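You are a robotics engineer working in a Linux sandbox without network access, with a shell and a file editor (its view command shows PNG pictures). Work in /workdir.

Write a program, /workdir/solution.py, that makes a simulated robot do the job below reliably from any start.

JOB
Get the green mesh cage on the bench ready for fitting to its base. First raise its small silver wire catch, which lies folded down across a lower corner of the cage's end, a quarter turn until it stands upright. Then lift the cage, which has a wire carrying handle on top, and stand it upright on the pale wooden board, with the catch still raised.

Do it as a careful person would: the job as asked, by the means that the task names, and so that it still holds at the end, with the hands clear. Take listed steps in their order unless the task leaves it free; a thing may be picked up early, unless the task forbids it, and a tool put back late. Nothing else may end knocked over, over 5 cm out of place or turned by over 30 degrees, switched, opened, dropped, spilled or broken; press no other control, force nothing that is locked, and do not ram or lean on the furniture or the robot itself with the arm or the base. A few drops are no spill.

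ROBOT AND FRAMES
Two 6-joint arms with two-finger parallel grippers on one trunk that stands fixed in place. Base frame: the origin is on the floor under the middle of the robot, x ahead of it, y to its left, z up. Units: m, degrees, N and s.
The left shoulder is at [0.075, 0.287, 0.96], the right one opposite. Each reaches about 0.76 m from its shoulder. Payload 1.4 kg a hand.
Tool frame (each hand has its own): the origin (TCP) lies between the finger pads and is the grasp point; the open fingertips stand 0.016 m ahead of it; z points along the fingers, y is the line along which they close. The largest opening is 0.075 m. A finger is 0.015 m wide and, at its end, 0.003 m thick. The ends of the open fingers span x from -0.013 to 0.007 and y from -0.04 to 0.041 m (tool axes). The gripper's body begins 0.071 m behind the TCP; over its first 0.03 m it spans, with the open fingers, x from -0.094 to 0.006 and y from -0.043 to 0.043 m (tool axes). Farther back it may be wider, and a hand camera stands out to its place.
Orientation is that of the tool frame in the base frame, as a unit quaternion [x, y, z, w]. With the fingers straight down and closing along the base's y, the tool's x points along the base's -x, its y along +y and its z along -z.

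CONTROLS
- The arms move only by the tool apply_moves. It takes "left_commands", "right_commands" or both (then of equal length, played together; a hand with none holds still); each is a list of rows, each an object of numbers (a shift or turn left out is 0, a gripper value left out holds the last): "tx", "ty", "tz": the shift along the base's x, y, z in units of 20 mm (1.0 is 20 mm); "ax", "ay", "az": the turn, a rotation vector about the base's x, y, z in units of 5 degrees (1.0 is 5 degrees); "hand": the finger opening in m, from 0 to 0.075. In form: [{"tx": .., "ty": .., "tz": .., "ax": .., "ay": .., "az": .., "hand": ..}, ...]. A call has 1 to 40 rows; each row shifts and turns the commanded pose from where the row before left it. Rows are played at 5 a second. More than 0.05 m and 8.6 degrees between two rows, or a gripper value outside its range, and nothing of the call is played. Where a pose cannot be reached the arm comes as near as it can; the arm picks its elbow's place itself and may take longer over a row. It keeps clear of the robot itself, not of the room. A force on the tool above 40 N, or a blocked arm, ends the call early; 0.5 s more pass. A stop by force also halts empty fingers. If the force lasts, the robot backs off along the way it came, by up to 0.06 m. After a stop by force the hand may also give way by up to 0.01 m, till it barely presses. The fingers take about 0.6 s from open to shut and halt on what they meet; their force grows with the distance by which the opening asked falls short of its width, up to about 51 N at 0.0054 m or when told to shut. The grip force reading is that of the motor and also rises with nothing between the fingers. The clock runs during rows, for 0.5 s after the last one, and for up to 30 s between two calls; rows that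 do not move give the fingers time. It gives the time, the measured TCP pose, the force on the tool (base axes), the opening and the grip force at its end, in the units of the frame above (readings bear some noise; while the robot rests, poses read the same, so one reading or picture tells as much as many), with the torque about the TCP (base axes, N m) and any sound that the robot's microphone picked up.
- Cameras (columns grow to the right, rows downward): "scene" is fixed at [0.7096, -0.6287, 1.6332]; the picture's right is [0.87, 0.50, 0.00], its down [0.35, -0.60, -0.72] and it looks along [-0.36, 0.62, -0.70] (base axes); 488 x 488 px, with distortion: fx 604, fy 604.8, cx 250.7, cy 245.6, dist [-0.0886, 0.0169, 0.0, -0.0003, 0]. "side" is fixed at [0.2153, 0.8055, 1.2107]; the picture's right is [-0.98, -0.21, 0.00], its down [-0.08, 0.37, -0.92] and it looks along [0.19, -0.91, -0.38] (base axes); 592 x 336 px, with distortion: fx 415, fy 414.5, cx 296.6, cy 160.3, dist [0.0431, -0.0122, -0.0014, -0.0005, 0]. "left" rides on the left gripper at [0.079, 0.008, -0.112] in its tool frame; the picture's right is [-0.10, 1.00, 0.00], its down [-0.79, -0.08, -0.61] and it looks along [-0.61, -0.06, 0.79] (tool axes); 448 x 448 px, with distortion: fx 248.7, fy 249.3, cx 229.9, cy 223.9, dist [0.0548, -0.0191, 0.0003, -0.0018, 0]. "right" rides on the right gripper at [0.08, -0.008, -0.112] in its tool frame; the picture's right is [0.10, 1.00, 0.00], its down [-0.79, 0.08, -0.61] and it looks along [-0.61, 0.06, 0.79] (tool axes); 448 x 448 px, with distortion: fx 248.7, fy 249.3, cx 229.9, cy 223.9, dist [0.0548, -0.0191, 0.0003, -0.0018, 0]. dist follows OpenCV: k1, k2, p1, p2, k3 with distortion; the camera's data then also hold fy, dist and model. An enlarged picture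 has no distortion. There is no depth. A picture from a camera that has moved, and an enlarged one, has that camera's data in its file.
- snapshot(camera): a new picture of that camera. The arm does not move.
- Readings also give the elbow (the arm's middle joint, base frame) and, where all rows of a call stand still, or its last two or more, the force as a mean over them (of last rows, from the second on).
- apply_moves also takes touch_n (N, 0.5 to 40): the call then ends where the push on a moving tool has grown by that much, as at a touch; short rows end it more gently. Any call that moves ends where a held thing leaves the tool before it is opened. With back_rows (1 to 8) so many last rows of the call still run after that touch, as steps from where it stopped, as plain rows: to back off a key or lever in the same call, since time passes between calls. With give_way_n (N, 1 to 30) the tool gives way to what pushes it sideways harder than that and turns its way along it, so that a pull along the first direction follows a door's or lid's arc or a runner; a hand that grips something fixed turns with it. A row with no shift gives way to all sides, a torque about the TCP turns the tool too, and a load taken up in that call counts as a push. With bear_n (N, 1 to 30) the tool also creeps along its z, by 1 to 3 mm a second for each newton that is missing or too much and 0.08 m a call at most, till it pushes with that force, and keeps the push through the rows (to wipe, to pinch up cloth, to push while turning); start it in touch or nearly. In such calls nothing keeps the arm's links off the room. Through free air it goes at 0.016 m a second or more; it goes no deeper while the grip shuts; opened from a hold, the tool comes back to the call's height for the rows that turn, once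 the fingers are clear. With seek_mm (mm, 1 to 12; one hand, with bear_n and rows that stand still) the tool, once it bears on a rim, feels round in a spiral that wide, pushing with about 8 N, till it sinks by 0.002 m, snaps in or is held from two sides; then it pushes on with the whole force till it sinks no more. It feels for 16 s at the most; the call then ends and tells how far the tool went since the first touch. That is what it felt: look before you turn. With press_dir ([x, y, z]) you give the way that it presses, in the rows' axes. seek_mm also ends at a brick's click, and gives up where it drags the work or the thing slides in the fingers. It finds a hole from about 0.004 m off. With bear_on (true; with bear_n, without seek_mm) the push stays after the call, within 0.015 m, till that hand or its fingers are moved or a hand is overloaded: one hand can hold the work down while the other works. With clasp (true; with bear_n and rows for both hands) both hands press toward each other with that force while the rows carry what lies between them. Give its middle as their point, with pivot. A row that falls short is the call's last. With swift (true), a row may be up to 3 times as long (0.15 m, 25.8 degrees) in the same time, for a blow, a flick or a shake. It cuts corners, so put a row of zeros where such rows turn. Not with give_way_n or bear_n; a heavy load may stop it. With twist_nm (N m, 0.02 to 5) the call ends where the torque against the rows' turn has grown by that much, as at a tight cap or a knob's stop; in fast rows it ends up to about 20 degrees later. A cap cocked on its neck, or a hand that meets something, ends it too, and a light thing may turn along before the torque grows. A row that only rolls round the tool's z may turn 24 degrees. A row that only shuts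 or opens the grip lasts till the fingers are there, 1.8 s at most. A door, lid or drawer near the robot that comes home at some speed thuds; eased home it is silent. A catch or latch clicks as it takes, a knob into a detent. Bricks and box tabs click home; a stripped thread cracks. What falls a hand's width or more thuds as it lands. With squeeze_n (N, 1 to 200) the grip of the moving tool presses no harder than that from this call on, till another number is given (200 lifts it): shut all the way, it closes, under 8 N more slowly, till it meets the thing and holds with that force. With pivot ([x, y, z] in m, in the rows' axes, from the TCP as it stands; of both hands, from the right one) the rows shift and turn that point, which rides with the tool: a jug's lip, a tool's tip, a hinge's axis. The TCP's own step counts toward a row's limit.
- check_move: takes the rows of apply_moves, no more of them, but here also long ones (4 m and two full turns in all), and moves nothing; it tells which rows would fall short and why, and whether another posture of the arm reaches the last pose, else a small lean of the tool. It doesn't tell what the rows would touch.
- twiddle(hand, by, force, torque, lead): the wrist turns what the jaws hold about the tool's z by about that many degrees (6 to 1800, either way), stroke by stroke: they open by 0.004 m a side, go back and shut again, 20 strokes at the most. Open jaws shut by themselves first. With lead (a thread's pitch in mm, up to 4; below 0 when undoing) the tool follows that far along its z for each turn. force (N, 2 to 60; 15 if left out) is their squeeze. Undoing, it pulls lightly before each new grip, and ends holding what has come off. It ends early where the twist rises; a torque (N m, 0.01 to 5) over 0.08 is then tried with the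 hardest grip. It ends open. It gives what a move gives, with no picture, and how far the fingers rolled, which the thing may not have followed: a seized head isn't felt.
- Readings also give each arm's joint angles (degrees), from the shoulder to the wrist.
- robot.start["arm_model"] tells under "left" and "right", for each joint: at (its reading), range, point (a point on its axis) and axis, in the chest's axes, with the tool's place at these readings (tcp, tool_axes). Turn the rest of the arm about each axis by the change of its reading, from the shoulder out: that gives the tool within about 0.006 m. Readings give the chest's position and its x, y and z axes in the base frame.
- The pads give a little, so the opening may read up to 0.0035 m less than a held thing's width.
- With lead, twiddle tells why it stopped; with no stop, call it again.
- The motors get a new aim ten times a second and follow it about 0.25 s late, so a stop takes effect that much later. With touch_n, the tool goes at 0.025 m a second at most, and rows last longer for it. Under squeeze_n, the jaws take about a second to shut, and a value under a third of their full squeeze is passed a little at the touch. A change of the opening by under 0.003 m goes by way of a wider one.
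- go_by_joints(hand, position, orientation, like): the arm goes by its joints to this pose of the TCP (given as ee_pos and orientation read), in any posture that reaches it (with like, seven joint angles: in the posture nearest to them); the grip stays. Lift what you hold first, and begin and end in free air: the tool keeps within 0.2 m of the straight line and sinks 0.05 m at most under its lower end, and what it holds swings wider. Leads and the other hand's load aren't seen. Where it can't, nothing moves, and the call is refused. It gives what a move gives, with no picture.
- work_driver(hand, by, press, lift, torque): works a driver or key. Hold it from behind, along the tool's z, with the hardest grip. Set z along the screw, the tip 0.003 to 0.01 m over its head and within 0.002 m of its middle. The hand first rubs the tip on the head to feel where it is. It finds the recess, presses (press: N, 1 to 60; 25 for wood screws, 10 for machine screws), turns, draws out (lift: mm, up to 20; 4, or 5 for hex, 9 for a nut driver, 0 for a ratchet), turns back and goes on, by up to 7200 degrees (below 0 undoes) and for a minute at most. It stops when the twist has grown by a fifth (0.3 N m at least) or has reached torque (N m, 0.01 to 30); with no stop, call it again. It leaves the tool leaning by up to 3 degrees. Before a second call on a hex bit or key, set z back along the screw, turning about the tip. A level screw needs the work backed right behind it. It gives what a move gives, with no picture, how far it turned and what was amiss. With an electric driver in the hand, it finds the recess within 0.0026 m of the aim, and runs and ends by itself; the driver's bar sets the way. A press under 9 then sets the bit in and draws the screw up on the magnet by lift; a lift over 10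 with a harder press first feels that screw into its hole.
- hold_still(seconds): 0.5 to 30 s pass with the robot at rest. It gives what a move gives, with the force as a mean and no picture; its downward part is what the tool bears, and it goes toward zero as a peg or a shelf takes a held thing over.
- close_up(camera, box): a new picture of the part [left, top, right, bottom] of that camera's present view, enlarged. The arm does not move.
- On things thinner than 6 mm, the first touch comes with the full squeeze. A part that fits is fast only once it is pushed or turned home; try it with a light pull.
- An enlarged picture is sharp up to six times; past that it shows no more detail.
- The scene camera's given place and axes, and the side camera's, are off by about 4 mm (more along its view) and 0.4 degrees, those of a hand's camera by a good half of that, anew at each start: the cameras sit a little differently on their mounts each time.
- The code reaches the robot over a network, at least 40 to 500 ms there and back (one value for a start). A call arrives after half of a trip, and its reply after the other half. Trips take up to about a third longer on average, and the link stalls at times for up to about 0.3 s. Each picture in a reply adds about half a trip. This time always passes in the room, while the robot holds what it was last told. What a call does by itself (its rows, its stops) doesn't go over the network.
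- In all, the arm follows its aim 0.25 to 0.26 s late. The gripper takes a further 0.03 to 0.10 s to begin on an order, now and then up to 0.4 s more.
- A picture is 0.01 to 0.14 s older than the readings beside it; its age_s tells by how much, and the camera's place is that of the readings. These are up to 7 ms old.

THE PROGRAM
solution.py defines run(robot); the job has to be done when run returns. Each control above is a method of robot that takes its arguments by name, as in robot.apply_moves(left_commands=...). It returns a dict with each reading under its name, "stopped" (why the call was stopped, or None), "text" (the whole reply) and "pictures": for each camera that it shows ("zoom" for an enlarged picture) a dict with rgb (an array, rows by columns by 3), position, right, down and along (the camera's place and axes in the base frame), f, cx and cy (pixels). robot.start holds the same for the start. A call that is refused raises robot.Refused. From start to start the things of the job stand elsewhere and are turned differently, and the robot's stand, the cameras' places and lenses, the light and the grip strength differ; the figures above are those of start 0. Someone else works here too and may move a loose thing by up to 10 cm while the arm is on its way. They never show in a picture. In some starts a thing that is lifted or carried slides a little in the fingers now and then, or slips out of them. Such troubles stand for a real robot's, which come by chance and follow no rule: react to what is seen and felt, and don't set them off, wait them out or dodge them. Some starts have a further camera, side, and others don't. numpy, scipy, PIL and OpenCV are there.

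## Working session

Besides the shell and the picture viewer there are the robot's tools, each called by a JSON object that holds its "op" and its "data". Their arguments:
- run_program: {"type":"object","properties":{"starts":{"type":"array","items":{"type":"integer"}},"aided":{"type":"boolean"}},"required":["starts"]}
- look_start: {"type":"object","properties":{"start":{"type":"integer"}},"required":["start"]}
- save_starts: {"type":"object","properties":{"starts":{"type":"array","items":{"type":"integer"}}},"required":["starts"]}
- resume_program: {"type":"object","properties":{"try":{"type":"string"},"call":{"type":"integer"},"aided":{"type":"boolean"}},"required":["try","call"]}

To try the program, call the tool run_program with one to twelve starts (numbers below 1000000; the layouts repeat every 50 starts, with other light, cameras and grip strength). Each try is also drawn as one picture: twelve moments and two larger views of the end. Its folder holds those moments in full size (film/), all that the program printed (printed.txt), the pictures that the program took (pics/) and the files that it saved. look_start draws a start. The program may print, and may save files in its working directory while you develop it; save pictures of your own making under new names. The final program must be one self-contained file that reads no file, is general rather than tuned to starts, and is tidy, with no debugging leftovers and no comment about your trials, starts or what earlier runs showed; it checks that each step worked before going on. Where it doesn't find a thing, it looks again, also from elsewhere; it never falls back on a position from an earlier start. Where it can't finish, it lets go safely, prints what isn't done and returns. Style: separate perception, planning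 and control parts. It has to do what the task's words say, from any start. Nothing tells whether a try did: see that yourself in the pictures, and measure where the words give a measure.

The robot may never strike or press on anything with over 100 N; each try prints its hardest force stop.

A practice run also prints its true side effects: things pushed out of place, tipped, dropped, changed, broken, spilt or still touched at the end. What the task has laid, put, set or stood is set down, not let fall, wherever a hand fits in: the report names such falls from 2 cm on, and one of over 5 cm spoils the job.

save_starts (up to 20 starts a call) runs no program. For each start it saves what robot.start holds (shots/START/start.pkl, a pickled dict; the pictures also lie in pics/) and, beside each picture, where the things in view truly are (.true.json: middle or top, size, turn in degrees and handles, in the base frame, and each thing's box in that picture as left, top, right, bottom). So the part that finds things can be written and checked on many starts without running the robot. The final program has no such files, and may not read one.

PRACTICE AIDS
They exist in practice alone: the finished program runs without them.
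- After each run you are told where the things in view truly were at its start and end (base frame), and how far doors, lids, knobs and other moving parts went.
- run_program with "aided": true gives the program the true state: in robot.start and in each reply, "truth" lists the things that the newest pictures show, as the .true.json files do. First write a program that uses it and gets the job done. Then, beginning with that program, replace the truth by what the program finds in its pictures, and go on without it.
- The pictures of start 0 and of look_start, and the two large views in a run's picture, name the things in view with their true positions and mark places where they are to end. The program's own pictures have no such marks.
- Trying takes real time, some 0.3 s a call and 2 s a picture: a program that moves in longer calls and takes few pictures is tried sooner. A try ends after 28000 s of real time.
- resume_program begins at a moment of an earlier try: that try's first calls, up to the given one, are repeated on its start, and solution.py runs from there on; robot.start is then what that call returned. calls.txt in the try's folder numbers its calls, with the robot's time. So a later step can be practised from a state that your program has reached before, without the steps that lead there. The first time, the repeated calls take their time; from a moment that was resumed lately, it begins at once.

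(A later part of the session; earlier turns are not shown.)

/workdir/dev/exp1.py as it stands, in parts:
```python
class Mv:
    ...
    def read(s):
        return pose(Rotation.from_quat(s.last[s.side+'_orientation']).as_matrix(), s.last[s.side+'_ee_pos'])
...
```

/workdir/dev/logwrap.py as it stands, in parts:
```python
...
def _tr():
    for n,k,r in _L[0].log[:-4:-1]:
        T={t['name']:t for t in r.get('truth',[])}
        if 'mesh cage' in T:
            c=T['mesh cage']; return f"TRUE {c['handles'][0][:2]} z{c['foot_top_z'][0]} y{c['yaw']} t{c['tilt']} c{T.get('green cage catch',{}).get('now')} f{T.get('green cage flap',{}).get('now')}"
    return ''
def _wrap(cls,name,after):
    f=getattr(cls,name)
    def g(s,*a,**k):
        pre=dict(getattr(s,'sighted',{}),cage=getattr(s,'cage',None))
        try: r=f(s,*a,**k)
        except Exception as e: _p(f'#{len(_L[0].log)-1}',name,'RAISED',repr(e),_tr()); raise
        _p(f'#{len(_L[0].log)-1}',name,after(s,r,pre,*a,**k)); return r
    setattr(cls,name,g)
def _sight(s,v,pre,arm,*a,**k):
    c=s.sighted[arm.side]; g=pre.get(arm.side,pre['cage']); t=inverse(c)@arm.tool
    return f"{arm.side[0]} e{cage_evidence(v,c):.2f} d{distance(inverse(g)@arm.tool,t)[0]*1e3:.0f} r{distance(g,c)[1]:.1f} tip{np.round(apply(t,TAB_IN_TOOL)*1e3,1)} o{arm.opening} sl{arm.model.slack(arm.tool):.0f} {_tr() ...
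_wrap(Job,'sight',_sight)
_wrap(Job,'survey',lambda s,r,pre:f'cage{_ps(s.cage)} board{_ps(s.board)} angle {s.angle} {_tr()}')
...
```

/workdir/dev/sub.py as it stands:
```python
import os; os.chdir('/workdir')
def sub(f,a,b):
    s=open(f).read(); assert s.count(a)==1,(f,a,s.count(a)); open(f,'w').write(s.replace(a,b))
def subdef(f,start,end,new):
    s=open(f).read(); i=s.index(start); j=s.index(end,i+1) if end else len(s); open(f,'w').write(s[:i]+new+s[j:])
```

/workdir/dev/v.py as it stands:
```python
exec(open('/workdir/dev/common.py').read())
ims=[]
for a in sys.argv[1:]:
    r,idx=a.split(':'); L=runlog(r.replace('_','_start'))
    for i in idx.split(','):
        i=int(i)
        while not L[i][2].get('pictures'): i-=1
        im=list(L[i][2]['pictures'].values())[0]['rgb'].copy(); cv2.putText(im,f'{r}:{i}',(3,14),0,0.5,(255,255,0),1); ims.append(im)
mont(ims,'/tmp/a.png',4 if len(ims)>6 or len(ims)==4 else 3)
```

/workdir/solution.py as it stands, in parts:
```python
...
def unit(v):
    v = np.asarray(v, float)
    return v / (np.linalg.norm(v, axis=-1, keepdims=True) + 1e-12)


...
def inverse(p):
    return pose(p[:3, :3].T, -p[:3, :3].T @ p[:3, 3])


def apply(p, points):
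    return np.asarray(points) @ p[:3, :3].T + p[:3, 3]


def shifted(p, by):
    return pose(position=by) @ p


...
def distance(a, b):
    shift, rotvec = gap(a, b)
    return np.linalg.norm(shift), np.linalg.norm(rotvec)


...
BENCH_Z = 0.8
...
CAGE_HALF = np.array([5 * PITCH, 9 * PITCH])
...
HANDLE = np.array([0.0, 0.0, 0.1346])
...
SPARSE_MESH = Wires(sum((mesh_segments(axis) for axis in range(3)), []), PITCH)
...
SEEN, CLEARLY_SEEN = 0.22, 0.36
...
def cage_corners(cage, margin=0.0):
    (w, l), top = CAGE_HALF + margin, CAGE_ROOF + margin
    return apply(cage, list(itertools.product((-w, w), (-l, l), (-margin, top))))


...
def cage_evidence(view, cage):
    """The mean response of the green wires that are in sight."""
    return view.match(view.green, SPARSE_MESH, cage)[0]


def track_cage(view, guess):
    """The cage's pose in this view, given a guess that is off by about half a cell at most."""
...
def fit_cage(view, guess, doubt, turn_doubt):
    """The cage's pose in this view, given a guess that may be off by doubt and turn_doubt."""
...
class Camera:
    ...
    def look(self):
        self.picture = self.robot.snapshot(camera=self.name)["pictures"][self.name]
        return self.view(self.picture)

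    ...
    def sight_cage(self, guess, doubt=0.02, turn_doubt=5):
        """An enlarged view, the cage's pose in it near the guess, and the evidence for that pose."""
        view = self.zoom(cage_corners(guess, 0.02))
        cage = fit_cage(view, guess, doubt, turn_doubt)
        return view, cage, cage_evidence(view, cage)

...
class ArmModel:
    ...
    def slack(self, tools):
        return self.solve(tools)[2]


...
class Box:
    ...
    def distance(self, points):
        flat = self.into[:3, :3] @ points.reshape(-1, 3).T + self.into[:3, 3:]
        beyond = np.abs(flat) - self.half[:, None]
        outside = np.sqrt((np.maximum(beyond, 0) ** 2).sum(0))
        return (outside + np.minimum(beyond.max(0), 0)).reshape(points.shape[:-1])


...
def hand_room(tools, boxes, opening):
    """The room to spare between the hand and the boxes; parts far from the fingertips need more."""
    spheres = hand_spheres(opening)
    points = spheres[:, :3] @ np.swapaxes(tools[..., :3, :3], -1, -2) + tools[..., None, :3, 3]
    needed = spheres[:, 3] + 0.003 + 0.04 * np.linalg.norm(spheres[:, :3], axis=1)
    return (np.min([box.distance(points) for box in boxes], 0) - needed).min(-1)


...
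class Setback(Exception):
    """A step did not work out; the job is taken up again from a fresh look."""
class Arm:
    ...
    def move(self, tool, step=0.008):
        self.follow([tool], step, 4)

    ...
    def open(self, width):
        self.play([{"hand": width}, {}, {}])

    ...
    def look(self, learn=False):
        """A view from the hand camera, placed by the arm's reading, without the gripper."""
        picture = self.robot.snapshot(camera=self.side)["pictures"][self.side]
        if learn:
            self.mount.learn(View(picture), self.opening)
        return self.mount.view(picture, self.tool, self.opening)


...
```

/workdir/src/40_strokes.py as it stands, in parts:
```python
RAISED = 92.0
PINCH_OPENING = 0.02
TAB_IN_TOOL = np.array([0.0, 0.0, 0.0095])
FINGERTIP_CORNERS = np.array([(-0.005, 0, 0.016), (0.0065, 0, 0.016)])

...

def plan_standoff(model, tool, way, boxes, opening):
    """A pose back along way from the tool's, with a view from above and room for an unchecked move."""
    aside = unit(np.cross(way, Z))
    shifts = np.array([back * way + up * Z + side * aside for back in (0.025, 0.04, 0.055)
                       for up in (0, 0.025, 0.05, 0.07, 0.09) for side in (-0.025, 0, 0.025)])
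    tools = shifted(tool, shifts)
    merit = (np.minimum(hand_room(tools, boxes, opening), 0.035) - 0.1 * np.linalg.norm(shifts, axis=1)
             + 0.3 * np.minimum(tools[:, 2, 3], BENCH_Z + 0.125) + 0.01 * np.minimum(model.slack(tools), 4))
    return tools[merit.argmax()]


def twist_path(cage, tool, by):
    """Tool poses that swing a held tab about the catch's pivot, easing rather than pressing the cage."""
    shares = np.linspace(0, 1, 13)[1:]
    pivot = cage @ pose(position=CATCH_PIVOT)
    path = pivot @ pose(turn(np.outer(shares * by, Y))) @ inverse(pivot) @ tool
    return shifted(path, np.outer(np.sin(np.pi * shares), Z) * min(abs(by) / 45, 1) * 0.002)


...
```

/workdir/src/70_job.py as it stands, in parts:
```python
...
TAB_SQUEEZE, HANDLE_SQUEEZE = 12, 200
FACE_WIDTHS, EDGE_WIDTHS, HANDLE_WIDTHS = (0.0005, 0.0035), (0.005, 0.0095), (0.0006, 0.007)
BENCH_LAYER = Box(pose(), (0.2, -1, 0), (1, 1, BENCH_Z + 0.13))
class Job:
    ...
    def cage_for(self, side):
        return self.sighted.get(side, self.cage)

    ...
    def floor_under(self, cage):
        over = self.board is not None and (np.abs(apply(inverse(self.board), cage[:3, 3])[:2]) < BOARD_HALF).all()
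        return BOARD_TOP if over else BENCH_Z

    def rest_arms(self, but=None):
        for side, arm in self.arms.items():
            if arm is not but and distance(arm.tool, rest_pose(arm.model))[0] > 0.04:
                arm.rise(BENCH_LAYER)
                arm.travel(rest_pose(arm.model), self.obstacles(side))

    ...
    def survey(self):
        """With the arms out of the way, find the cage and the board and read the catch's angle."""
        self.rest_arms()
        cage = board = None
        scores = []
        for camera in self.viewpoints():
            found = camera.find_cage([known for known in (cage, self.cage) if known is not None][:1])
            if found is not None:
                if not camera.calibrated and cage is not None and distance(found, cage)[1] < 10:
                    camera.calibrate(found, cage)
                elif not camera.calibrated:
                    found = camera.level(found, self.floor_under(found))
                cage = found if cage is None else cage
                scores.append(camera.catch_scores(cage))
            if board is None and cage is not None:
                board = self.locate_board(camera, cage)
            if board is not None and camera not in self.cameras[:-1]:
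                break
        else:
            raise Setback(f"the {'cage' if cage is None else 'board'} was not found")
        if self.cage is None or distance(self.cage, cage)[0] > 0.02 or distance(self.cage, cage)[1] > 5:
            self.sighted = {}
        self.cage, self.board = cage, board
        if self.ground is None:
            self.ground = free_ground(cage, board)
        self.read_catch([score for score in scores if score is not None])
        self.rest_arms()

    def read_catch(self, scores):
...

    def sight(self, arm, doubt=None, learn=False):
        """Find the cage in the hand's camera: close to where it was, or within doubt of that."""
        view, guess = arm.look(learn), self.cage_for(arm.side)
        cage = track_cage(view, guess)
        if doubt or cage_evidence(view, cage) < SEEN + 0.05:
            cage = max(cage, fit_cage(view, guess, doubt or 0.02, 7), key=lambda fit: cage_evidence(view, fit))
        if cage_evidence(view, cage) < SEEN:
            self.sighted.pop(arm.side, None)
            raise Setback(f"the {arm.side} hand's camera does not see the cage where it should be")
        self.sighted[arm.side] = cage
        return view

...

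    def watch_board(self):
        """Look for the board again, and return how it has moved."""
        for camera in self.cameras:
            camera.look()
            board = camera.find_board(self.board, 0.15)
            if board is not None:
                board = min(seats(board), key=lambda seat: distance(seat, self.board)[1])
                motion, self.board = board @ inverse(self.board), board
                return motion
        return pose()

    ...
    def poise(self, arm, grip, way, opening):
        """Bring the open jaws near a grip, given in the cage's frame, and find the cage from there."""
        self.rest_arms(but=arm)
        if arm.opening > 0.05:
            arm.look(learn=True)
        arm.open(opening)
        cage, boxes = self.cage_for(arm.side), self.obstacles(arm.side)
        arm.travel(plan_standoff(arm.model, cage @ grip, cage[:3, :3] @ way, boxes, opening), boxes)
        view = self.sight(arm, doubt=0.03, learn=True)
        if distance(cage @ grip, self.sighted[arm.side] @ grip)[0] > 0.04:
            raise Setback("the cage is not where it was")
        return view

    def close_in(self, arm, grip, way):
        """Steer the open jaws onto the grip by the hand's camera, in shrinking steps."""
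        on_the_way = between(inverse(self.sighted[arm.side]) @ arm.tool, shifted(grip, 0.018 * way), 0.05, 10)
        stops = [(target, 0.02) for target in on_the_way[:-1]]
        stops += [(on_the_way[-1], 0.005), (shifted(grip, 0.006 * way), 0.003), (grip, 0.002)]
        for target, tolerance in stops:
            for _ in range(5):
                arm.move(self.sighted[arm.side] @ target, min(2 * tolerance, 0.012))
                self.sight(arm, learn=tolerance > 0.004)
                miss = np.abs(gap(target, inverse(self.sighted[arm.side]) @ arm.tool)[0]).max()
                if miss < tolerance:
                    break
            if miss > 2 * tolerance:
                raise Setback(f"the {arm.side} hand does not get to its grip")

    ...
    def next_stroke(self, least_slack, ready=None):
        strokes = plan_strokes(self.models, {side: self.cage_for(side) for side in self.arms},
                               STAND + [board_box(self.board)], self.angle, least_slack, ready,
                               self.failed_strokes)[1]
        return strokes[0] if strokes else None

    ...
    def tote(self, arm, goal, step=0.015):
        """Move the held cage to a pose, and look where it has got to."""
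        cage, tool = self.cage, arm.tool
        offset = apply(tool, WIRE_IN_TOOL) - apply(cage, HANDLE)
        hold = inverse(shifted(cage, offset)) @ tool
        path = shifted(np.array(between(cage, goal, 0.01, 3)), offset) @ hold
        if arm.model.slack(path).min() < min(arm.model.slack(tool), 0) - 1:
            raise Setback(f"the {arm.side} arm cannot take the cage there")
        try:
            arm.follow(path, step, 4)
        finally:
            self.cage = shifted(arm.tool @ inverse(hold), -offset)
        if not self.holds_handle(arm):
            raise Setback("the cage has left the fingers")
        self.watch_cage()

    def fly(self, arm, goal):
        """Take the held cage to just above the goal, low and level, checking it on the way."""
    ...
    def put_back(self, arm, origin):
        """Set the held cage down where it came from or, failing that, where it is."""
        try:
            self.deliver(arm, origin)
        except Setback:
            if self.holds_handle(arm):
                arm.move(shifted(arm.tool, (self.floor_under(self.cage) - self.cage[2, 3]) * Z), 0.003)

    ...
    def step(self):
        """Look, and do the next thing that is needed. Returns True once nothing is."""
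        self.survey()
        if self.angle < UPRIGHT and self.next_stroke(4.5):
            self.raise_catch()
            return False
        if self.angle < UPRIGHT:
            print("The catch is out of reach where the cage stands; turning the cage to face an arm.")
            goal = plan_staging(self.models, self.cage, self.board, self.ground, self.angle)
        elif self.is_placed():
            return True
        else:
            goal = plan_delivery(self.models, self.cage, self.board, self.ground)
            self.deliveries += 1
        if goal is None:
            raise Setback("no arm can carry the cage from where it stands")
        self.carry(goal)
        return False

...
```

```bash
cd /workdir && python - <<'E'
exec(open('/workdir/dev/sub.py').read())
subdef('src/40_strokes.py','def plan_standoff','def twist_path','''def share_in_sight(cameras, cage):
    """For poses of a hand camera, roughly how much of the cage it sees past the gripper."""
    local = (apply(cage, SPARSE_MESH.points[::23]) - cameras[:, None, :3, 3]) @ cameras[:, :3, :3]
    u, v = np.moveaxis(local[..., :2] / np.maximum(local[..., 2:], 0.01), -1, 0)
    return ((np.abs(u) < 0.85) & (np.abs(v) < 0.85) & (v < np.maximum(-0.12, 1.3 * np.abs(u) - 0.25))).mean(1)


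def plan_standoff(model, mount, cage, grip, way, boxes, opening):
    """A pose back along way from the grip that has a good view and room for an unchecked move."""
    rear = -(grip @ mount)[:3, 2] * [1, 1, 0]
    shifts = np.array([back * way + up * Z + side * unit(np.cross(way, Z)) + away * rear
                       for back in (0.007, 0.02, 0.035) for up in (0, 0.025, 0.05, 0.07, 0.09)
                       for side in (-0.025, 0, 0.025) for away in (0, 0.04, 0.08)])
    gate = shifted(grip, GATE * way)
    tools = cage @ shifted(gate, shifts)
    room = np.min([hand_room(cage @ shifted(gate, share * shifts), boxes, opening) / share
                   for share in (0.3, 0.6, 1)], 0)
    merit = (np.minimum(room, 0.035) + 0.3 * np.minimum(tools[:, 2, 3], BENCH_Z + 0.125)
             + 0.05 * share_in_sight(tools @ mount, cage) + 0.01 * np.minimum(model.slack(tools), 5)
             - 0.1 * np.linalg.norm(shifts, axis=1))
    return tools[merit.argmax()]


''')
sub('src/40_strokes.py','PINCH_OPENING = 0.02\n','PINCH_OPENING = 0.02\nGATE = 0.018\n')
f='src/70_job.py'
sub(f,'''plan_standoff(arm.model, cage @ grip, cage[:3, :3] @ way, boxes, opening)''','''plan_standoff(arm.model, arm.mount.pose, cage, grip, way, boxes, opening)''')
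sub(f,'shifted(grip, 0.018 * way)','shifted(grip, GATE * way)')
sub(f,'''        if self.cage is None or distance(self.cage, cage)[0] > 0.02 or distance(self.cage, cage)[1] > 5:
            self.sighted = {}
        self.cage, self.board = cage, board
''','''        if self.cage is None or np.abs(cage_corners(self.cage) - cage_corners(cage)).max() > 0.03:
            self.failed_strokes = []
        self.cage, self.board, self.sighted = cage, board, {}
''')
sub(f,'''        else:
            raise Setback(f"the {'cage' if cage is None else 'board'} was not found")
''','''        self.rest_arms()
        if board is None:
            raise Setback(f"the {'cage' if cage is None else 'board'} was not found")
''')
sub(f,'''if score is not None])
        self.rest_arms()
''','''if score is not None])
''')
subdef(f,'    def sight(self','    def watch_board','''    def glimpse(self, arm, doubt=None, learn=False):
        """The hand camera's view if that shows the cage where it was, or within doubt of it; or None."""
        view, guess = arm.look(learn), self.cage_for(arm.side)
        cage = fit_cage(view, guess, doubt, 7) if doubt else track_cage(view, guess)
        if not doubt and cage_evidence(view, cage) < SEEN + 0.05:
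            cage = fit_cage(view, guess, 0.02, 7)
        if cage_evidence(view, cage) < SEEN:
            return None
        self.sighted[arm.side] = cage
        return view

    def sight(self, arm, doubt=None, learn=False):
        view = self.glimpse(arm, doubt, learn)
        if view is None:
            raise Setback(f"the {arm.side} hand's camera does not see the cage where it should be")
        return view

    def watch_cage(self, arm):
        """Measure how the cage hangs in the fingers, and where it is by the best fixed camera."""
        expected = self.sighted[arm.side]
        in_hand = self.glimpse(arm) is not None
        self.cage = self.cage @ inverse(expected) @ self.sighted[arm.side]
        sightings = []
        for camera in self.cameras:
            if camera.calibrated and all(evidence < CLEARLY_SEEN for _, _, evidence in sightings):
                sightings.append(camera.sight_cage(self.cage))
        _, cage, evidence = max(sightings, key=lambda sighting: sighting[2], default=(None, None, 0))
        if evidence > SEEN:
            self.cage = cage
        elif not in_hand:
            raise Setback("the cage has swung in the fingers")

''')
sub(f,'''            self.cage = shifted(arm.tool @ inverse(hold), -offset)
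''','''            self.cage = shifted(arm.tool @ inverse(hold), -offset)
            self.sighted = {arm.side: arm.tool @ inverse(tool) @ self.sighted[arm.side]}
''')
sub(f,'''left the fingers")
        self.watch_cage()''','''left the fingers")
        self.watch_cage(arm)''')
sub(f,'''            self.watch_cage()
            self.sighted = {}
''','''            self.watch_cage(arm)
''')
sub(f,'''arm.move(shifted(arm.tool, (self.floor_under(self.cage) - self.cage[2, 3]) * Z), 0.003)''','''height = self.floor_under(self.cage) + np.hypot(HANDLE[2], CAGE_HALF[0])
                arm.move(shifted(arm.tool, min(height - apply(self.cage, HANDLE)[2], 0) * Z), 0.003)''')
sub(f,'self.next_stroke(4.5)','self.next_stroke(4.5 + 1.5 * len(self.failed_strokes) ** 2)')
sub(f,'(0.0006, 0.007)','(0.0012, 0.007)')
f='dev/logwrap.py'
sub(f,"_wrap(Job,'sight',_sight)","_wrap(Job,'glimpse',_sight)")
sub(f,"    c=s.sighted[arm.side];","    if v is None: return 'NONE '+_tr()\n    c=s.sighted[arm.side];")
sub(f,''' f{T.get('green cage flap',{}).get('now')}''','')
E
cat > dev/d.sh <<'E'
#!/bin/bash
# d.sh run from to [pattern to drop]
awk -v a=${2:-0} -v b=${3:-9999} '{n=substr($1,2)+0; if(n>=a&&n<=b)print}' /workdir/runs/${1/_/_start}/dbg.txt | grep -v "${4:-sight_cage\|sight_board\|read_catch\|next_stroke}" | sed 's/  */ /g; s/TRUE/T/; s/\(\.[0-9]\)[0-9]\{6,\}/\1/g; s/0\.\([0-9]\)/.\1/g; s/glimpse/g/' | cut -c1-150
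E
chmod +x dev/d.sh; sed -i "s#; s/0\\\\.\\\\(\[0-9\]\\\\)/.\\\\1/g##" dev/d.sh; cat dev/d.sh | tail -1 | cut -c150-; cat src/*.py dev/logwrap.py > solution.py && python -c "import solution" && rm -f dbg.txt
```

```text
d\|read_catch\|next_stroke}" | sed 's/  */ /g; s/TRUE/T/; s/\(\.[0-9]\)[0-9]\{6,\}/\1/g; s/glimpse/g/' | cut -c1-150
```

{"op": "run_program", "data": {"starts": [3,5,7,8,9,10], "aided": true}}

```text
start 3: the program ran to its end; ended at 463 s after 249 calls; force stops 0; side effects: none; picture: runs/013_start3/film.png
truly, at the start (base frame, m): green cage catch middle [0.593, -0.088, 0.83], turned to -0.0 degrees (shut 0.0, open 90.0); mesh cage middle [0.464, -0.108, 0.869], turned 77.0 degrees; cage base board middle [0.357, 0.183, 0.807], turned -81.0 degrees; bottle cap middle [0.639, -0.331, 0.995], turned -70.0 degrees; water bottle middle [0.639, -0.331, 0.899], turned -70.0 degrees; green cage flap middle [0.576, -0.138, 0.852], turned to -0.0 degrees (shut 0.0, open 230.0)
truly, at the end (base frame, m): green cage catch middle [0.271, 0.293, 0.861], turned to 90.0 degrees (shut 0.0, open 90.0); mesh cage middle [0.354, 0.183, 0.884], turned -171.0 degrees; cage base board middle [0.357, 0.183, 0.807], turned -81.0 degrees; green cage flap middle [0.34, 0.298, 0.867], turned to 0.2 degrees (shut 0.0, open 230.0)
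truly, parts that move: green cage catch turns from 0 (shut) to 90 (open) degrees: -0 at the start, -0 to 90 on the way, 90 at the end; green cage flap turns from 0 (shut) to 230 (open) degrees: -0 at the start, -0 to 1 on the way, 0.2 at the end; long-nose pliers handle turns from 0 (shut) to 30 (open) degrees: 0 at the start, 0 to 0 on the way, 0 at the end
The catch is out of reach where the cage stands; turning the cage to face an arm.
Setback: the cage is not where it was.
Done: the catch is raised and the cage stands on the board.

start 5: the program ran to its end; ended at 232 s after 112 calls; force stops 0; side effects: none; picture: runs/013_start5/film.png
truly, at the start (base frame, m): green cage catch middle [0.415, -0.15, 0.83], turned to -0.0 degrees (shut 0.0, open 90.0); mesh cage middle [0.524, -0.077, 0.869], turned -78.0 degrees; cage base board middle [0.449, 0.146, 0.807], turned -168.0 degrees; green cage flap middle [0.41, -0.098, 0.852], turned to -0.0 degrees (shut 0.0, open 230.0)
truly, at the end (base frame, m): green cage catch middle [0.343, 0.055, 0.861], turned to 90.0 degrees (shut 0.0, open 90.0); mesh cage middle [0.447, 0.144, 0.884], turned -78.0 degrees; cage base board middle [0.449, 0.146, 0.807], turned -168.0 degrees
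truly, parts that move: green cage catch turns from 0 (shut) to 90 (open) degrees: -0 at the start, -0 to 90 on the way, 90 at the end; green cage flap turns from 0 (shut) to 230 (open) degrees: -0 at the start, -0 to 0.2 on the way, -0 at the end; long-nose pliers handle turns from 0 (shut) to 30 (open) degrees: 0 at the start, 0 to 0 on the way, 0 at the end
Done: the catch is raised and the cage stands on the board.

start 7: the program ran to its end; ended at 666 s after 320 calls; force stops 0; side effects: none; picture: runs/013_start7/film.png
truly, at the start (base frame, m): green cage catch middle [0.633, -0.038, 0.83], turned to -0.0 degrees (shut 0.0, open 90.0); mesh cage middle [0.514, -0.092, 0.869], turned 93.0 degrees; cage base board middle [0.522, 0.125, 0.807], turned 7.0 degrees; green cage flap middle [0.63, -0.091, 0.852], turned to -0.0 degrees (shut 0.0, open 230.0)
truly, at the end (base frame, m): green cage catch middle [0.407, 0.043, 0.861], turned to 90.0 degrees (shut 0.0, open 90.0); mesh cage middle [0.519, 0.123, 0.884], turned -83.0 degrees; cage base board middle [0.522, 0.125, 0.807], turned 7.0 degrees
truly, parts that move: green cage catch turns from 0 (shut) to 90 (open) degrees: -0 at the start, -0 to 90 on the way, 90 at the end; green cage flap turns from 0 (shut) to 230 (open) degrees: -0 at the start, -0 to 1 on the way, 0 at the end; long-nose pliers handle turns from 0 (shut) to 30 (open) degrees: 0 at the start, 0 to 0 on the way, 0 at the end
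The catch is out of reach where the cage stands; turning the cage to face an arm.
Setback: the cage is not where it was.
The catch is out of reach where the cage stands; turning the cage to face an arm.
Setback: the left arm stopped: stopped in row 6 (left hand): the held thing left the tool; the commanded pose is now the measured one.
Setback: the left arm stopped: stopped in row 5 (left hand): the held thing left the tool; the commanded pose is now the measured one.
Setback: the cage has left the fingers.
Setback: the board was not found.
Done: the catch is raised and the cage stands on the board.

start 8: the program ran to its end; ended at 333 s after 183 calls; force stops 0; side effects: none; picture: runs/013_start8/film.png
truly, at the start (base frame, m): green cage catch middle [0.319, -0.088, 0.83], turned to -0.0 degrees (shut 0.0, open 90.0); mesh cage middle [0.439, -0.038, 0.869], turned -89.0 degrees; cage base board middle [0.363, 0.195, 0.807], turned 85.0 degrees; green cage flap middle [0.323, -0.036, 0.852], turned to -0.0 degrees (shut 0.0, open 230.0); bottle cap middle [0.639, -0.281, 0.995], turned -70.0 degrees; water bottle middle [0.639, -0.281, 0.899], turned -70.0 degrees
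truly, at the end (base frame, m): green cage catch middle [0.423, 0.069, 0.861], turned to 90.0 degrees (shut 0.0, open 90.0); mesh cage middle [0.368, 0.195, 0.884], turned -4.0 degrees; cage base board middle [0.363, 0.195, 0.807], turned 85.0 degrees
truly, parts that move: green cage catch turns from 0 (shut) to 90 (open) degrees: -0 at the start, -0 to 90 on the way, 90 at the end; green cage flap turns from 0 (shut) to 230 (open) degrees: -0 at the start, -0 to 0.3 on the way, 0 at the end; long-nose pliers handle turns from 0 (shut) to 30 (open) degrees: 0 at the start, 0 to 0 on the way, 0 at the end; row of wire tips turns from 0 (shut) to 120 (open) degrees: -0 at the start, -0 to -0 on the way, -0 at the end; row of wire ends turns from 0 (shut) to 100 (open) degrees: -0 at the start, -0 to -0 on the way, -0 at the end
The catch is out of reach where the cage stands; turning the cage to face an arm.
Done: the catch is raised and the cage stands on the board.

start 9: the program ran to its end; ended at 263 s after 138 calls; force stops 0; side effects: none; picture: runs/013_start9/film.png
truly, at the start (base frame, m): green cage catch middle [0.427, -0.194, 0.83], turned to -0.0 degrees (shut 0.0, open 90.0); mesh cage middle [0.53, -0.114, 0.869], turned -74.0 degrees; cage base board middle [0.411, 0.155, 0.807], turned -120.0 degrees; green cage flap middle [0.418, -0.143, 0.852], turned to -0.0 degrees (shut 0.0, open 230.0); bottle cap middle [0.689, -0.331, 0.995], turned -70.0 degrees; water bottle middle [0.689, -0.331, 0.899], turned -70.0 degrees; wire frame middle [0.713, -0.331, 0.808], turned -92.0 degrees; wire frame middle [0.717, -0.33, 0.812], turned -92.0 degrees; wire frame middle [0.713, -0.327, 0.801], turned -91.0 degrees; wire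 frame middle [0.721, -0.327, 0.81], turned -84.0 degrees; wire frame middle [0.723, -0.322, 0.814], turned -84.0 degrees; wire frame middle [0.718, -0.332, 0.805], turned -91.0 degrees; wire frame middle [0.72, -0.32, 0.803], turned -84.0 degrees; wire frame middle [0.725, -0.328, 0.807], turned -84.0 degrees
truly, at the end (base frame, m): green cage catch middle [0.411, 0.015, 0.861], turned to 89.3 degrees (shut 0.0, open 90.0); mesh cage middle [0.415, 0.152, 0.884], turned -30.0 degrees; cage base board middle [0.411, 0.155, 0.807], turned -120.0 degrees
truly, parts that move: green cage catch turns from 0 (shut) to 90 (open) degrees: -0 at the start, -0 to 89.3 on the way, 89.3 at the end; green cage flap turns from 0 (shut) to 230 (open) degrees: -0 at the start, -0 to 1.4 on the way, -0 at the end; long-nose pliers handle turns from 0 (shut) to 30 (open) degrees: 0 at the start, 0 to 0 on the way, 0 at the end
Setback: the right hand's camera does not see the cage where it should be.
Setback: the right hand's camera does not see the cage where it should be.
Done: the catch is raised and the cage stands on the board.

start 10: the program ran to its end; ended at 204 s after 121 calls; force stops 0; side effects: none; picture: runs/013_start10/film.png
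truly, at the start (base frame, m): green cage catch middle [0.432, -0.224, 0.83], turned to -0.0 degrees (shut 0.0, open 90.0); mesh cage middle [0.385, -0.102, 0.869], turned -1.0 degrees; cage base board middle [0.449, 0.156, 0.807], turned 92.0 degrees; green cage flap middle [0.38, -0.218, 0.852], turned to -0.0 degrees (shut 0.0, open 230.0); bottle cap middle [0.689, -0.331, 0.995], turned -70.0 degrees; water bottle middle [0.689, -0.331, 0.899], turned -70.0 degrees; wire frame middle [0.713, -0.331, 0.808], turned -92.0 degrees; wire frame middle [0.717, -0.33, 0.812], turned -92.0 degrees; wire frame middle [0.713, -0.327, 0.801], turned -91.0 degrees; wire frame middle [0.721, -0.327, 0.81], turned -84.0 degrees; wire frame middle [0.723, -0.322, 0.814], turned -84.0 degrees; wire frame middle [0.718, -0.332, 0.805], turned -91.0 degrees; wire frame middle [0.72, -0.32, 0.803], turned -84.0 degrees; wire frame middle [0.725, -0.328, 0.807], turned -84.0 degrees
truly, at the end (base frame, m): green cage catch middle [0.524, 0.035, 0.861], turned to 90.0 degrees (shut 0.0, open 90.0); mesh cage middle [0.455, 0.153, 0.884], turned 2.0 degrees; cage base board middle [0.449, 0.156, 0.807], turned 92.0 degrees
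truly, parts that move: green cage catch turns from 0 (shut) to 90 (open) degrees: -0 at the start, -0 to 90 on the way, 90 at the end; green cage flap turns from 0 (shut) to 230 (open) degrees: -0 at the start, -0 to 0.2 on the way, 0 at the end
Done: the catch is raised and the cage stands on the board.
```

```bash
cd /workdir; dev/d.sh 013_7 150 320 | grep -v "carry RAISED" | awk '/ g /{last=$0; next} {if(last)print last; last=""; print}'; echo; dev/d.sh 013_9 | grep -B2 -A1 RAISED; dev/d.sh 013_9 | grep -B2 -A1 NONE; echo; dev/d.sh 013_3 | grep -B2 "poise RAISED"
```

```text
#150 g l e0.40 d16 r2.7 tip[ 2.2 5.9 142.8] o0.0025 sl25 T [0.514, -0.124] z0.8 y-168.0 t0 c90.0
#151 tote goal(520,-135,836.0 y-168.9 t0.0) got(519,-130,799.2 y-167.9 t0.3) o0.0025 sl25 T [0.514, -0.124] z0.8 y-168.0 t0 c90.0
#153 g l e0.35 d0 r0.3 tip[ 2.1 5.9 142.7] o0.0022 sl17 T [0.514, -0.125] z0.841 y-168.0 t0 c90.0
#154 tote goal(519,-130,836.0 y-167.9 t0.0) got(521,-130,842.0 y-167.8 t0.4) o0.0022 sl17 T [0.514, -0.125] z0.841 y-168.0 t0 c90.0
#155 tote RAISED Setback('the left arm stopped: stopped in row 6 (left hand): the held thing left the tool; the commanded pose is now the measured one
#165 survey cage(500,-102,800.2 y-158.2 t0.2) board(527,120,815.0 y97.2 t0.0) angle 88.0 T [0.494, -0.097] z0.8 y-158.0 t0 c90.0
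#168 g l e0.42 d14 r4.3 tip[ 5.2 -102.3 170.4] o0.0241 sl52 T [0.494, -0.097] z0.8 y-158.0 t0 c90.0
#168 poise left z[-0.19 0.67 -0.72] x[-0.17 -0.74 -0.65]
#187 g l e0.42 d17 r1.5 tip[ 2.4 5.4 142.7] o0.0025 sl22 T [0.493, -0.09] z0.805 y-158.0 t1 c90.0
#188 tote goal(500,-102,836.0 y-158.2 t0.0) got(498,-95,806.0 y-157.6 t0.5) o0.0025 sl22 T [0.493, -0.09] z0.805 y-158.0 t0 c90.0
#190 g l e0.39 d0 r0.8 tip[ 2.3 5.6 142.6] o0.0025 sl16 T [0.493, -0.089] z0.834 y-158.0 t1 c90.0
#191 tote goal(498,-95,836.0 y-157.6 t0.0) got(499,-96,835.9 y-157.4 t0.5) o0.0025 sl16 T [0.493, -0.089] z0.834 y-158.0 t1 c90.0
#193 g l e0.51 d0 r0.5 tip[ 2.2 5.7 142.7] o0.0025 sl28 T [0.497, -0.023] z0.82 y-134.0 t2 c90.0
#194 tote goal(507,-24,831.0 y-132.6 t0.0) got(503,-26,823.0 y-133.5 t1.5) o0.0025 sl28 T [0.497, -0.023] z0.82 y-134.0 t1 c90.0
#196 g l e0.50 d0 r0.6 tip[ 2.3 5.8 142.7] o0.0025 sl28 T [0.498, -0.019] z0.831 y-133.0 t1 c90.0
#197 tote goal(503,-26,836.0 y-133.5 t0.0) got(505,-24,832.5 y-133.1 t0.6) o0.0025 sl28 T [0.498, -0.019] z0.831 y-133.0 t1 c90.0
#198 tote RAISED Setback('the left arm stopped: stopped in row 5 (left hand): the held thing left the tool; the commanded pose is now the measured one
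#210 survey cage(485,-17,809.9 y-118.6 t4.9) board(527,120,815.0 y97.2 t0.0) angle 88.0 T [0.481, -0.022] z0.799 y-119.0 t5 c90.0
#213 g l e0.47 d10 r4.4 tip[-35.2 -92.2 168.6] o0.0241 sl60 T [0.481, -0.022] z0.799 y-119.0 t5 c90.0
#213 poise left z[ 0.37 0.67 -0.64] x[ 0.33 -0.74 -0.58]
#228 g l e0.44 d0 r1.1 tip[ 2.4 1.6 129.6] o0.0032 sl55 T [0.476, -0.012] z0.805 y-120.0 t3 c90.0
#229 tote goal(485,-17,836.0 y-118.8 t0.0) got(477,-11,812.7 y-119.4 t3.3) o0.0032 sl55 T [0.476, -0.012] z0.805 y-120.0 t3 c90.0
#230 tote RAISED Setback('the cage has left the fingers') T [0.46, -0.042] z0.799 y-107.0 t8 c90.0
#260 survey RAISED Setback('the board was not found') T [0.46, -0.042] z0.799 y-107.0 t8 c90.0
#268 survey cage(471,-30,808.6 y-106.7 t7.7) board(527,120,815.0 y97.2 t0.0) angle 88.0 T [0.46, -0.042] z0.799 y-107.0 t8 c90.0
#271 g r e0.41 d7 r2.6 tip[ 36.3 -96. 175.7] o0.0241 sl43 T [0.46, -0.042] z0.799 y-107.0 t8 c90.0
#271 poise right z[-0.37 0.67 -0.64] x[-0.33 -0.74 -0.58]
#286 g r e0.43 d0 r0.3 tip[ -2.7 2.7 129.2] o0.0032 sl59 T [0.463, -0.028] z0.822 y-107.0 t1 c90.0
#287 tote goal(472,-30,836.0 y-106.2 t0.0) got(466,-34,825.4 y-106.6 t1.4) o0.0032 sl59 T [0.463, -0.028] z0.822 y-107.0 t1 c90.0
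#289 g r e0.44 d0 r0.2 tip[ -2.6 3. 129.3] o0.0032 sl59 T [0.462, -0.027] z0.823 y-107.0 t1 c90.0
#290 tote goal(466,-34,836.0 y-106.6 t0.0) got(465,-36,826.4 y-106.4 t1.7) o0.0032 sl59 T [0.462, -0.027] z0.824 y-107.0 t1 c90.0
#292 g r e0.42 d0 r0.0 tip[ -2.6 3. 129.2] o0.0032 sl50 T [0.491, 0.045] z0.836 y-96.0 t1 c90.0
#293 tote goal(496,43,831.0 y-94.7 t0.0) got(500,40,839.2 y-95.8 t1.2) o0.0032 sl50 T [0.491, 0.045] z0.836 y-96.0 t1 c90.0
#295 g r e0.42 d0 r0.0 tip[ -2.6 3. 129.2] o0.0032 sl16 T [0.523, 0.123] z0.829 y-83.0 t1 c90.0
#296 tote goal(527,120,831.0 y-82.8 t0.0) got(526,118,829.9 y-82.8 t0.6) o0.0032 sl16 T [0.523, 0.123] z0.829 y-83.0 t1 c90.0
#298 watch_board (527,119,815.0 y97.0 t0.0)
#300 g r e0.42 d0 r0.0 tip[ -2.5 3. 129.2] o0.0032 sl16 T [0.52, 0.127] z0.829 y-83.0 t0 c90.0
#301 tote goal(527,119,828.0 y-83.0 t0.0) got(525,121,829.7 y-82.5 t0.5) o0.0032 sl16 T [0.52, 0.127] z0.829 y-83.0 t0 c90.0
#303 g r e0.42 d0 r0.0 tip[ -2.6 3. 129.2] o0.0032 sl18 T [0.521, 0.127] z0.82 y-83.0 t0 c90.0
#304 tote goal(527,119,822.0 y-83.0 t0.0) got(526,122,819.8 y-82.5 t0.2) o0.0032 sl18 T [0.521, 0.127] z0.82 y-83.0 t0 c90.0
#306 g r e0.44 d0 r0.1 tip[ -2.5 3. 129.2] o0.0032 sl20 T [0.521, 0.126] z0.815 y-83.0 t0 c90.0
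#307 tote goal(527,119,822.0 y-83.0 t0.0) got(526,121,815.3 y-82.8 t0.3) o0.0032 sl20 T [0.521, 0.126] z0.815 y-83.0 t0 c90.0
#309 g r e0.43 d0 r0.3 tip[ -2.5 3.1 129.2] o0.0032 sl20 T [0.521, 0.127] z0.815 y-83.0 t0 c90.0
#310 tote goal(526,121,813.0 y-82.8 t0.0) got(526,121,815.1 y-82.6 t0.3) o0.0032 sl20 T [0.521, 0.127] z0.815 y-83.0 t0 c90.0
#312 carry (527,120,815.0 y-82.8 t0.0) T [0.521, 0.127] z0.815 y-83.0 t0 c90.0
#320 survey cage(526,121,815.1 y-82.6 t0.2) board(527,119,815.0 y-83.0 t0.0) angle 88.0 T [0.521, 0.127] z0.815 y-83.0 t0 c90.0

#9 survey cage(530,-115,800.0 y-74.0 t0.0) board(410,151,815.0 y150.2 t0.0) angle 0.0 T [0.531, -0.11] z0.8 y-74.0 t0 c-0.0
#13 g NONE T [0.48, -0.063] z0.8 y-62.0 t0 c-0.0
#13 poise RAISED Setback("the right hand's camera does not see the cage where it should be") T [0.48, -0.063] z0.8 y-62.0 t0 c-0.0
#22 survey cage(465,-54,800.0 y-59.2 t0.1) board(410,151,815.0 y150.2 t0.0) angle 0.0 T [0.466, -0.05] z0.8 y-59.0 t0 c-0.0
--
#39 feel_catch 0.0
#41 g NONE T [0.467, -0.051] z0.8 y-59.0 t1 c64.4
#41 feel_catch RAISED Setback("the right hand's camera does not see the cage where it should be") T [0.467, -0.051] z0.8 y-59.0 t1 c64.4
#52 survey cage(467,-55,800.1 y-59.1 t0.1) board(410,151,815.0 y150.2 t0.0) angle 66.4 T [0.468, -0.05] z0.8 y-59.0 t0 c63.5
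#9 survey cage(530,-115,800.0 y-74.0 t0.0) board(410,151,815.0 y150.2 t0.0) angle 0.0 T [0.531, -0.11] z0.8 y-74.0 t0 c-0.0
#13 g NONE T [0.48, -0.063] z0.8 y-62.0 t0 c-0.0
#13 poise RAISED Setback("the right hand's camera does not see the cage where it should be") T [0.48, -0.063] z0.8 y-62.0 t0 c-0.0
--
#39 g r e0.27 d2 r0.6 tip[ 41.5 -132.4 31.6] o0.0009 sl23 T [0.468, -0.049] z0.8 y-59.0 t0 c0.1
#39 feel_catch 0.0
#41 g NONE T [0.467, -0.051] z0.8 y-59.0 t1 c64.4
#41 feel_catch RAISED Setback("the right hand's camera does not see the cage where it should be") T [0.467, -0.051] z0.8 y-59.0 t1 c64.4

#89 feel_catch 55.7
#94 g l e0.35 d43 r7.7 tip[ 63.7 -227.6 133.8] o0.0196 sl9 T [0.463, -0.139] z0.8 y174.0 t0 c53.8
#94 poise RAISED Setback('the cage is not where it was') T [0.463, -0.139] z0.8 y174.0 t0 c53.8
```

```bash
cd /workdir && dev/d.sh 013_7 136 151 xxx | cut -c1-110; dev/d.sh 013_7 176 187 xxx| cut -c1-110; dev/d.sh 013_7 232 268 xxx | cut -c1-90; python dev/v.py 013_7:147,150,184,187,188,236,263,286
```

```text
#137 g l e0.40 d3 r0.2 tip[ 8.4 -53.8 156.9] o0.0238 sl45 T [0.514, -0.129] z0.8 y-169.0 t0 c90.0
#139 g l e0.36 d2 r0.3 tip[ 0.2 -7.9 143.3] o0.0238 sl33 T [0.514, -0.129] z0.8 y-169.0 t0 c90.0
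#141 g l e0.34 d1 r0.2 tip[ -1.4 1.1 132.1] o0.0238 sl31 T [0.514, -0.129] z0.8 y-169.0 t0 c90.0
#143 g l e0.32 d0 r0.1 tip[ -3.3 5.2 132.3] o0.0238 sl30 T [0.514, -0.129] z0.8 y-169.0 t0 c90.0
#145 g l e0.36 d1 r0.1 tip[ -2.7 4.4 128.1] o0.0238 sl31 T [0.514, -0.129] z0.8 y-169.0 t0 c90.0
#147 g l e0.36 d1 r0.2 tip[ -1.6 4.5 127.7] o0.0032 sl31 T [0.515, -0.128] z0.8 y-169.0 t0 c90.0
#148 sight_cage scene e0.37 d0 r0.1
#150 g l e0.40 d16 r2.7 tip[ 2.2 5.9 142.8] o0.0025 sl25 T [0.514, -0.124] z0.8 y-168.0 t0 c90.0
#151 sight_cage scene e0.40 d1 r0.1
#151 tote goal(520,-135,836.0 y-168.9 t0.0) got(519,-130,799.2 y-167.9 t0.3) o0.0025 sl25 T [0.514, -0.124] z0
#176 g l e0.43 d1 r0.2 tip[ 1.000e-01 -5.000e-01 1.323e+02] o0.0241 sl27 T [0.494, -0.097] z0.8 y-158.0 t0 c90
#178 g l e0.39 d1 r0.2 tip[ -1.2 3.1 131. ] o0.0241 sl27 T [0.494, -0.097] z0.8 y-158.0 t0 c90.0
#180 g l e0.41 d1 r0.1 tip[ -1.7 4.1 130.5] o0.0241 sl27 T [0.494, -0.097] z0.8 y-158.0 t0 c90.0
#182 g l e0.45 d1 r0.1 tip[ -1.5 3.6 126.7] o0.0241 sl27 T [0.494, -0.097] z0.8 y-158.0 t0 c90.0
#184 g l e0.44 d1 r0.2 tip[ -2. 4.4 126.2] o0.0032 sl28 T [0.494, -0.097] z0.8 y-158.0 t0 c90.0
#185 sight_cage scene e0.46 d0 r0.2
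#187 g l e0.42 d17 r1.5 tip[ 2.4 5.4 142.7] o0.0025 sl22 T [0.493, -0.09] z0.805 y-158.0 t1 c90.0
#232 carry RAISED Setback('the cage has left the fingers') T [0.46, -0.042] z0.799 y-107.0
#235 sight_cage scene e0.15 d101 r9.0
#236 sight_cage scene e-0.01 d12 r0.8
#238 sight_cage side e0.10 d132 r11.6
#239 sight_cage side e0.00 d219 r8.5
#242 sight_cage left e0.13 d87 r10.5
#243 sight_cage left e0.03 d226 r13.9
#246 sight_cage left e0.00 d13 r0.5
#247 sight_cage left e0.20 d22 r13.2
#251 sight_cage right e0.34 d28 r9.7
#253 sight_board right e0.56 (599,148,815.0 y153.2 t0.0)
#256 sight_cage right e0.02 d7 r0.7
#257 sight_cage right e0.46 d45 r8.3
#259 sight_board right e0.51 (546,267,815.0 y156.7 t0.0)
#260 survey RAISED Setback('the board was not found') T [0.46, -0.042] z0.799 y-107.0 t8 c
#262 sight_cage scene e0.45 d6 r4.2
#264 sight_board scene e0.99 (527,120,815.0 y97.2 t0.0)
#266 sight_cage side e0.01 d225 r11.7
#267 sight_cage side e0.50 d0 r0.1
#268 read_catch [(90.0, 0.58, 0.5), (90.0, 0.6, 0.2)] -> 88.0
#268 survey cage(471,-30,808.6 y-106.7 t7.7) board(527,120,815.0 y97.2 t0.0) angle 88.0 T 
```

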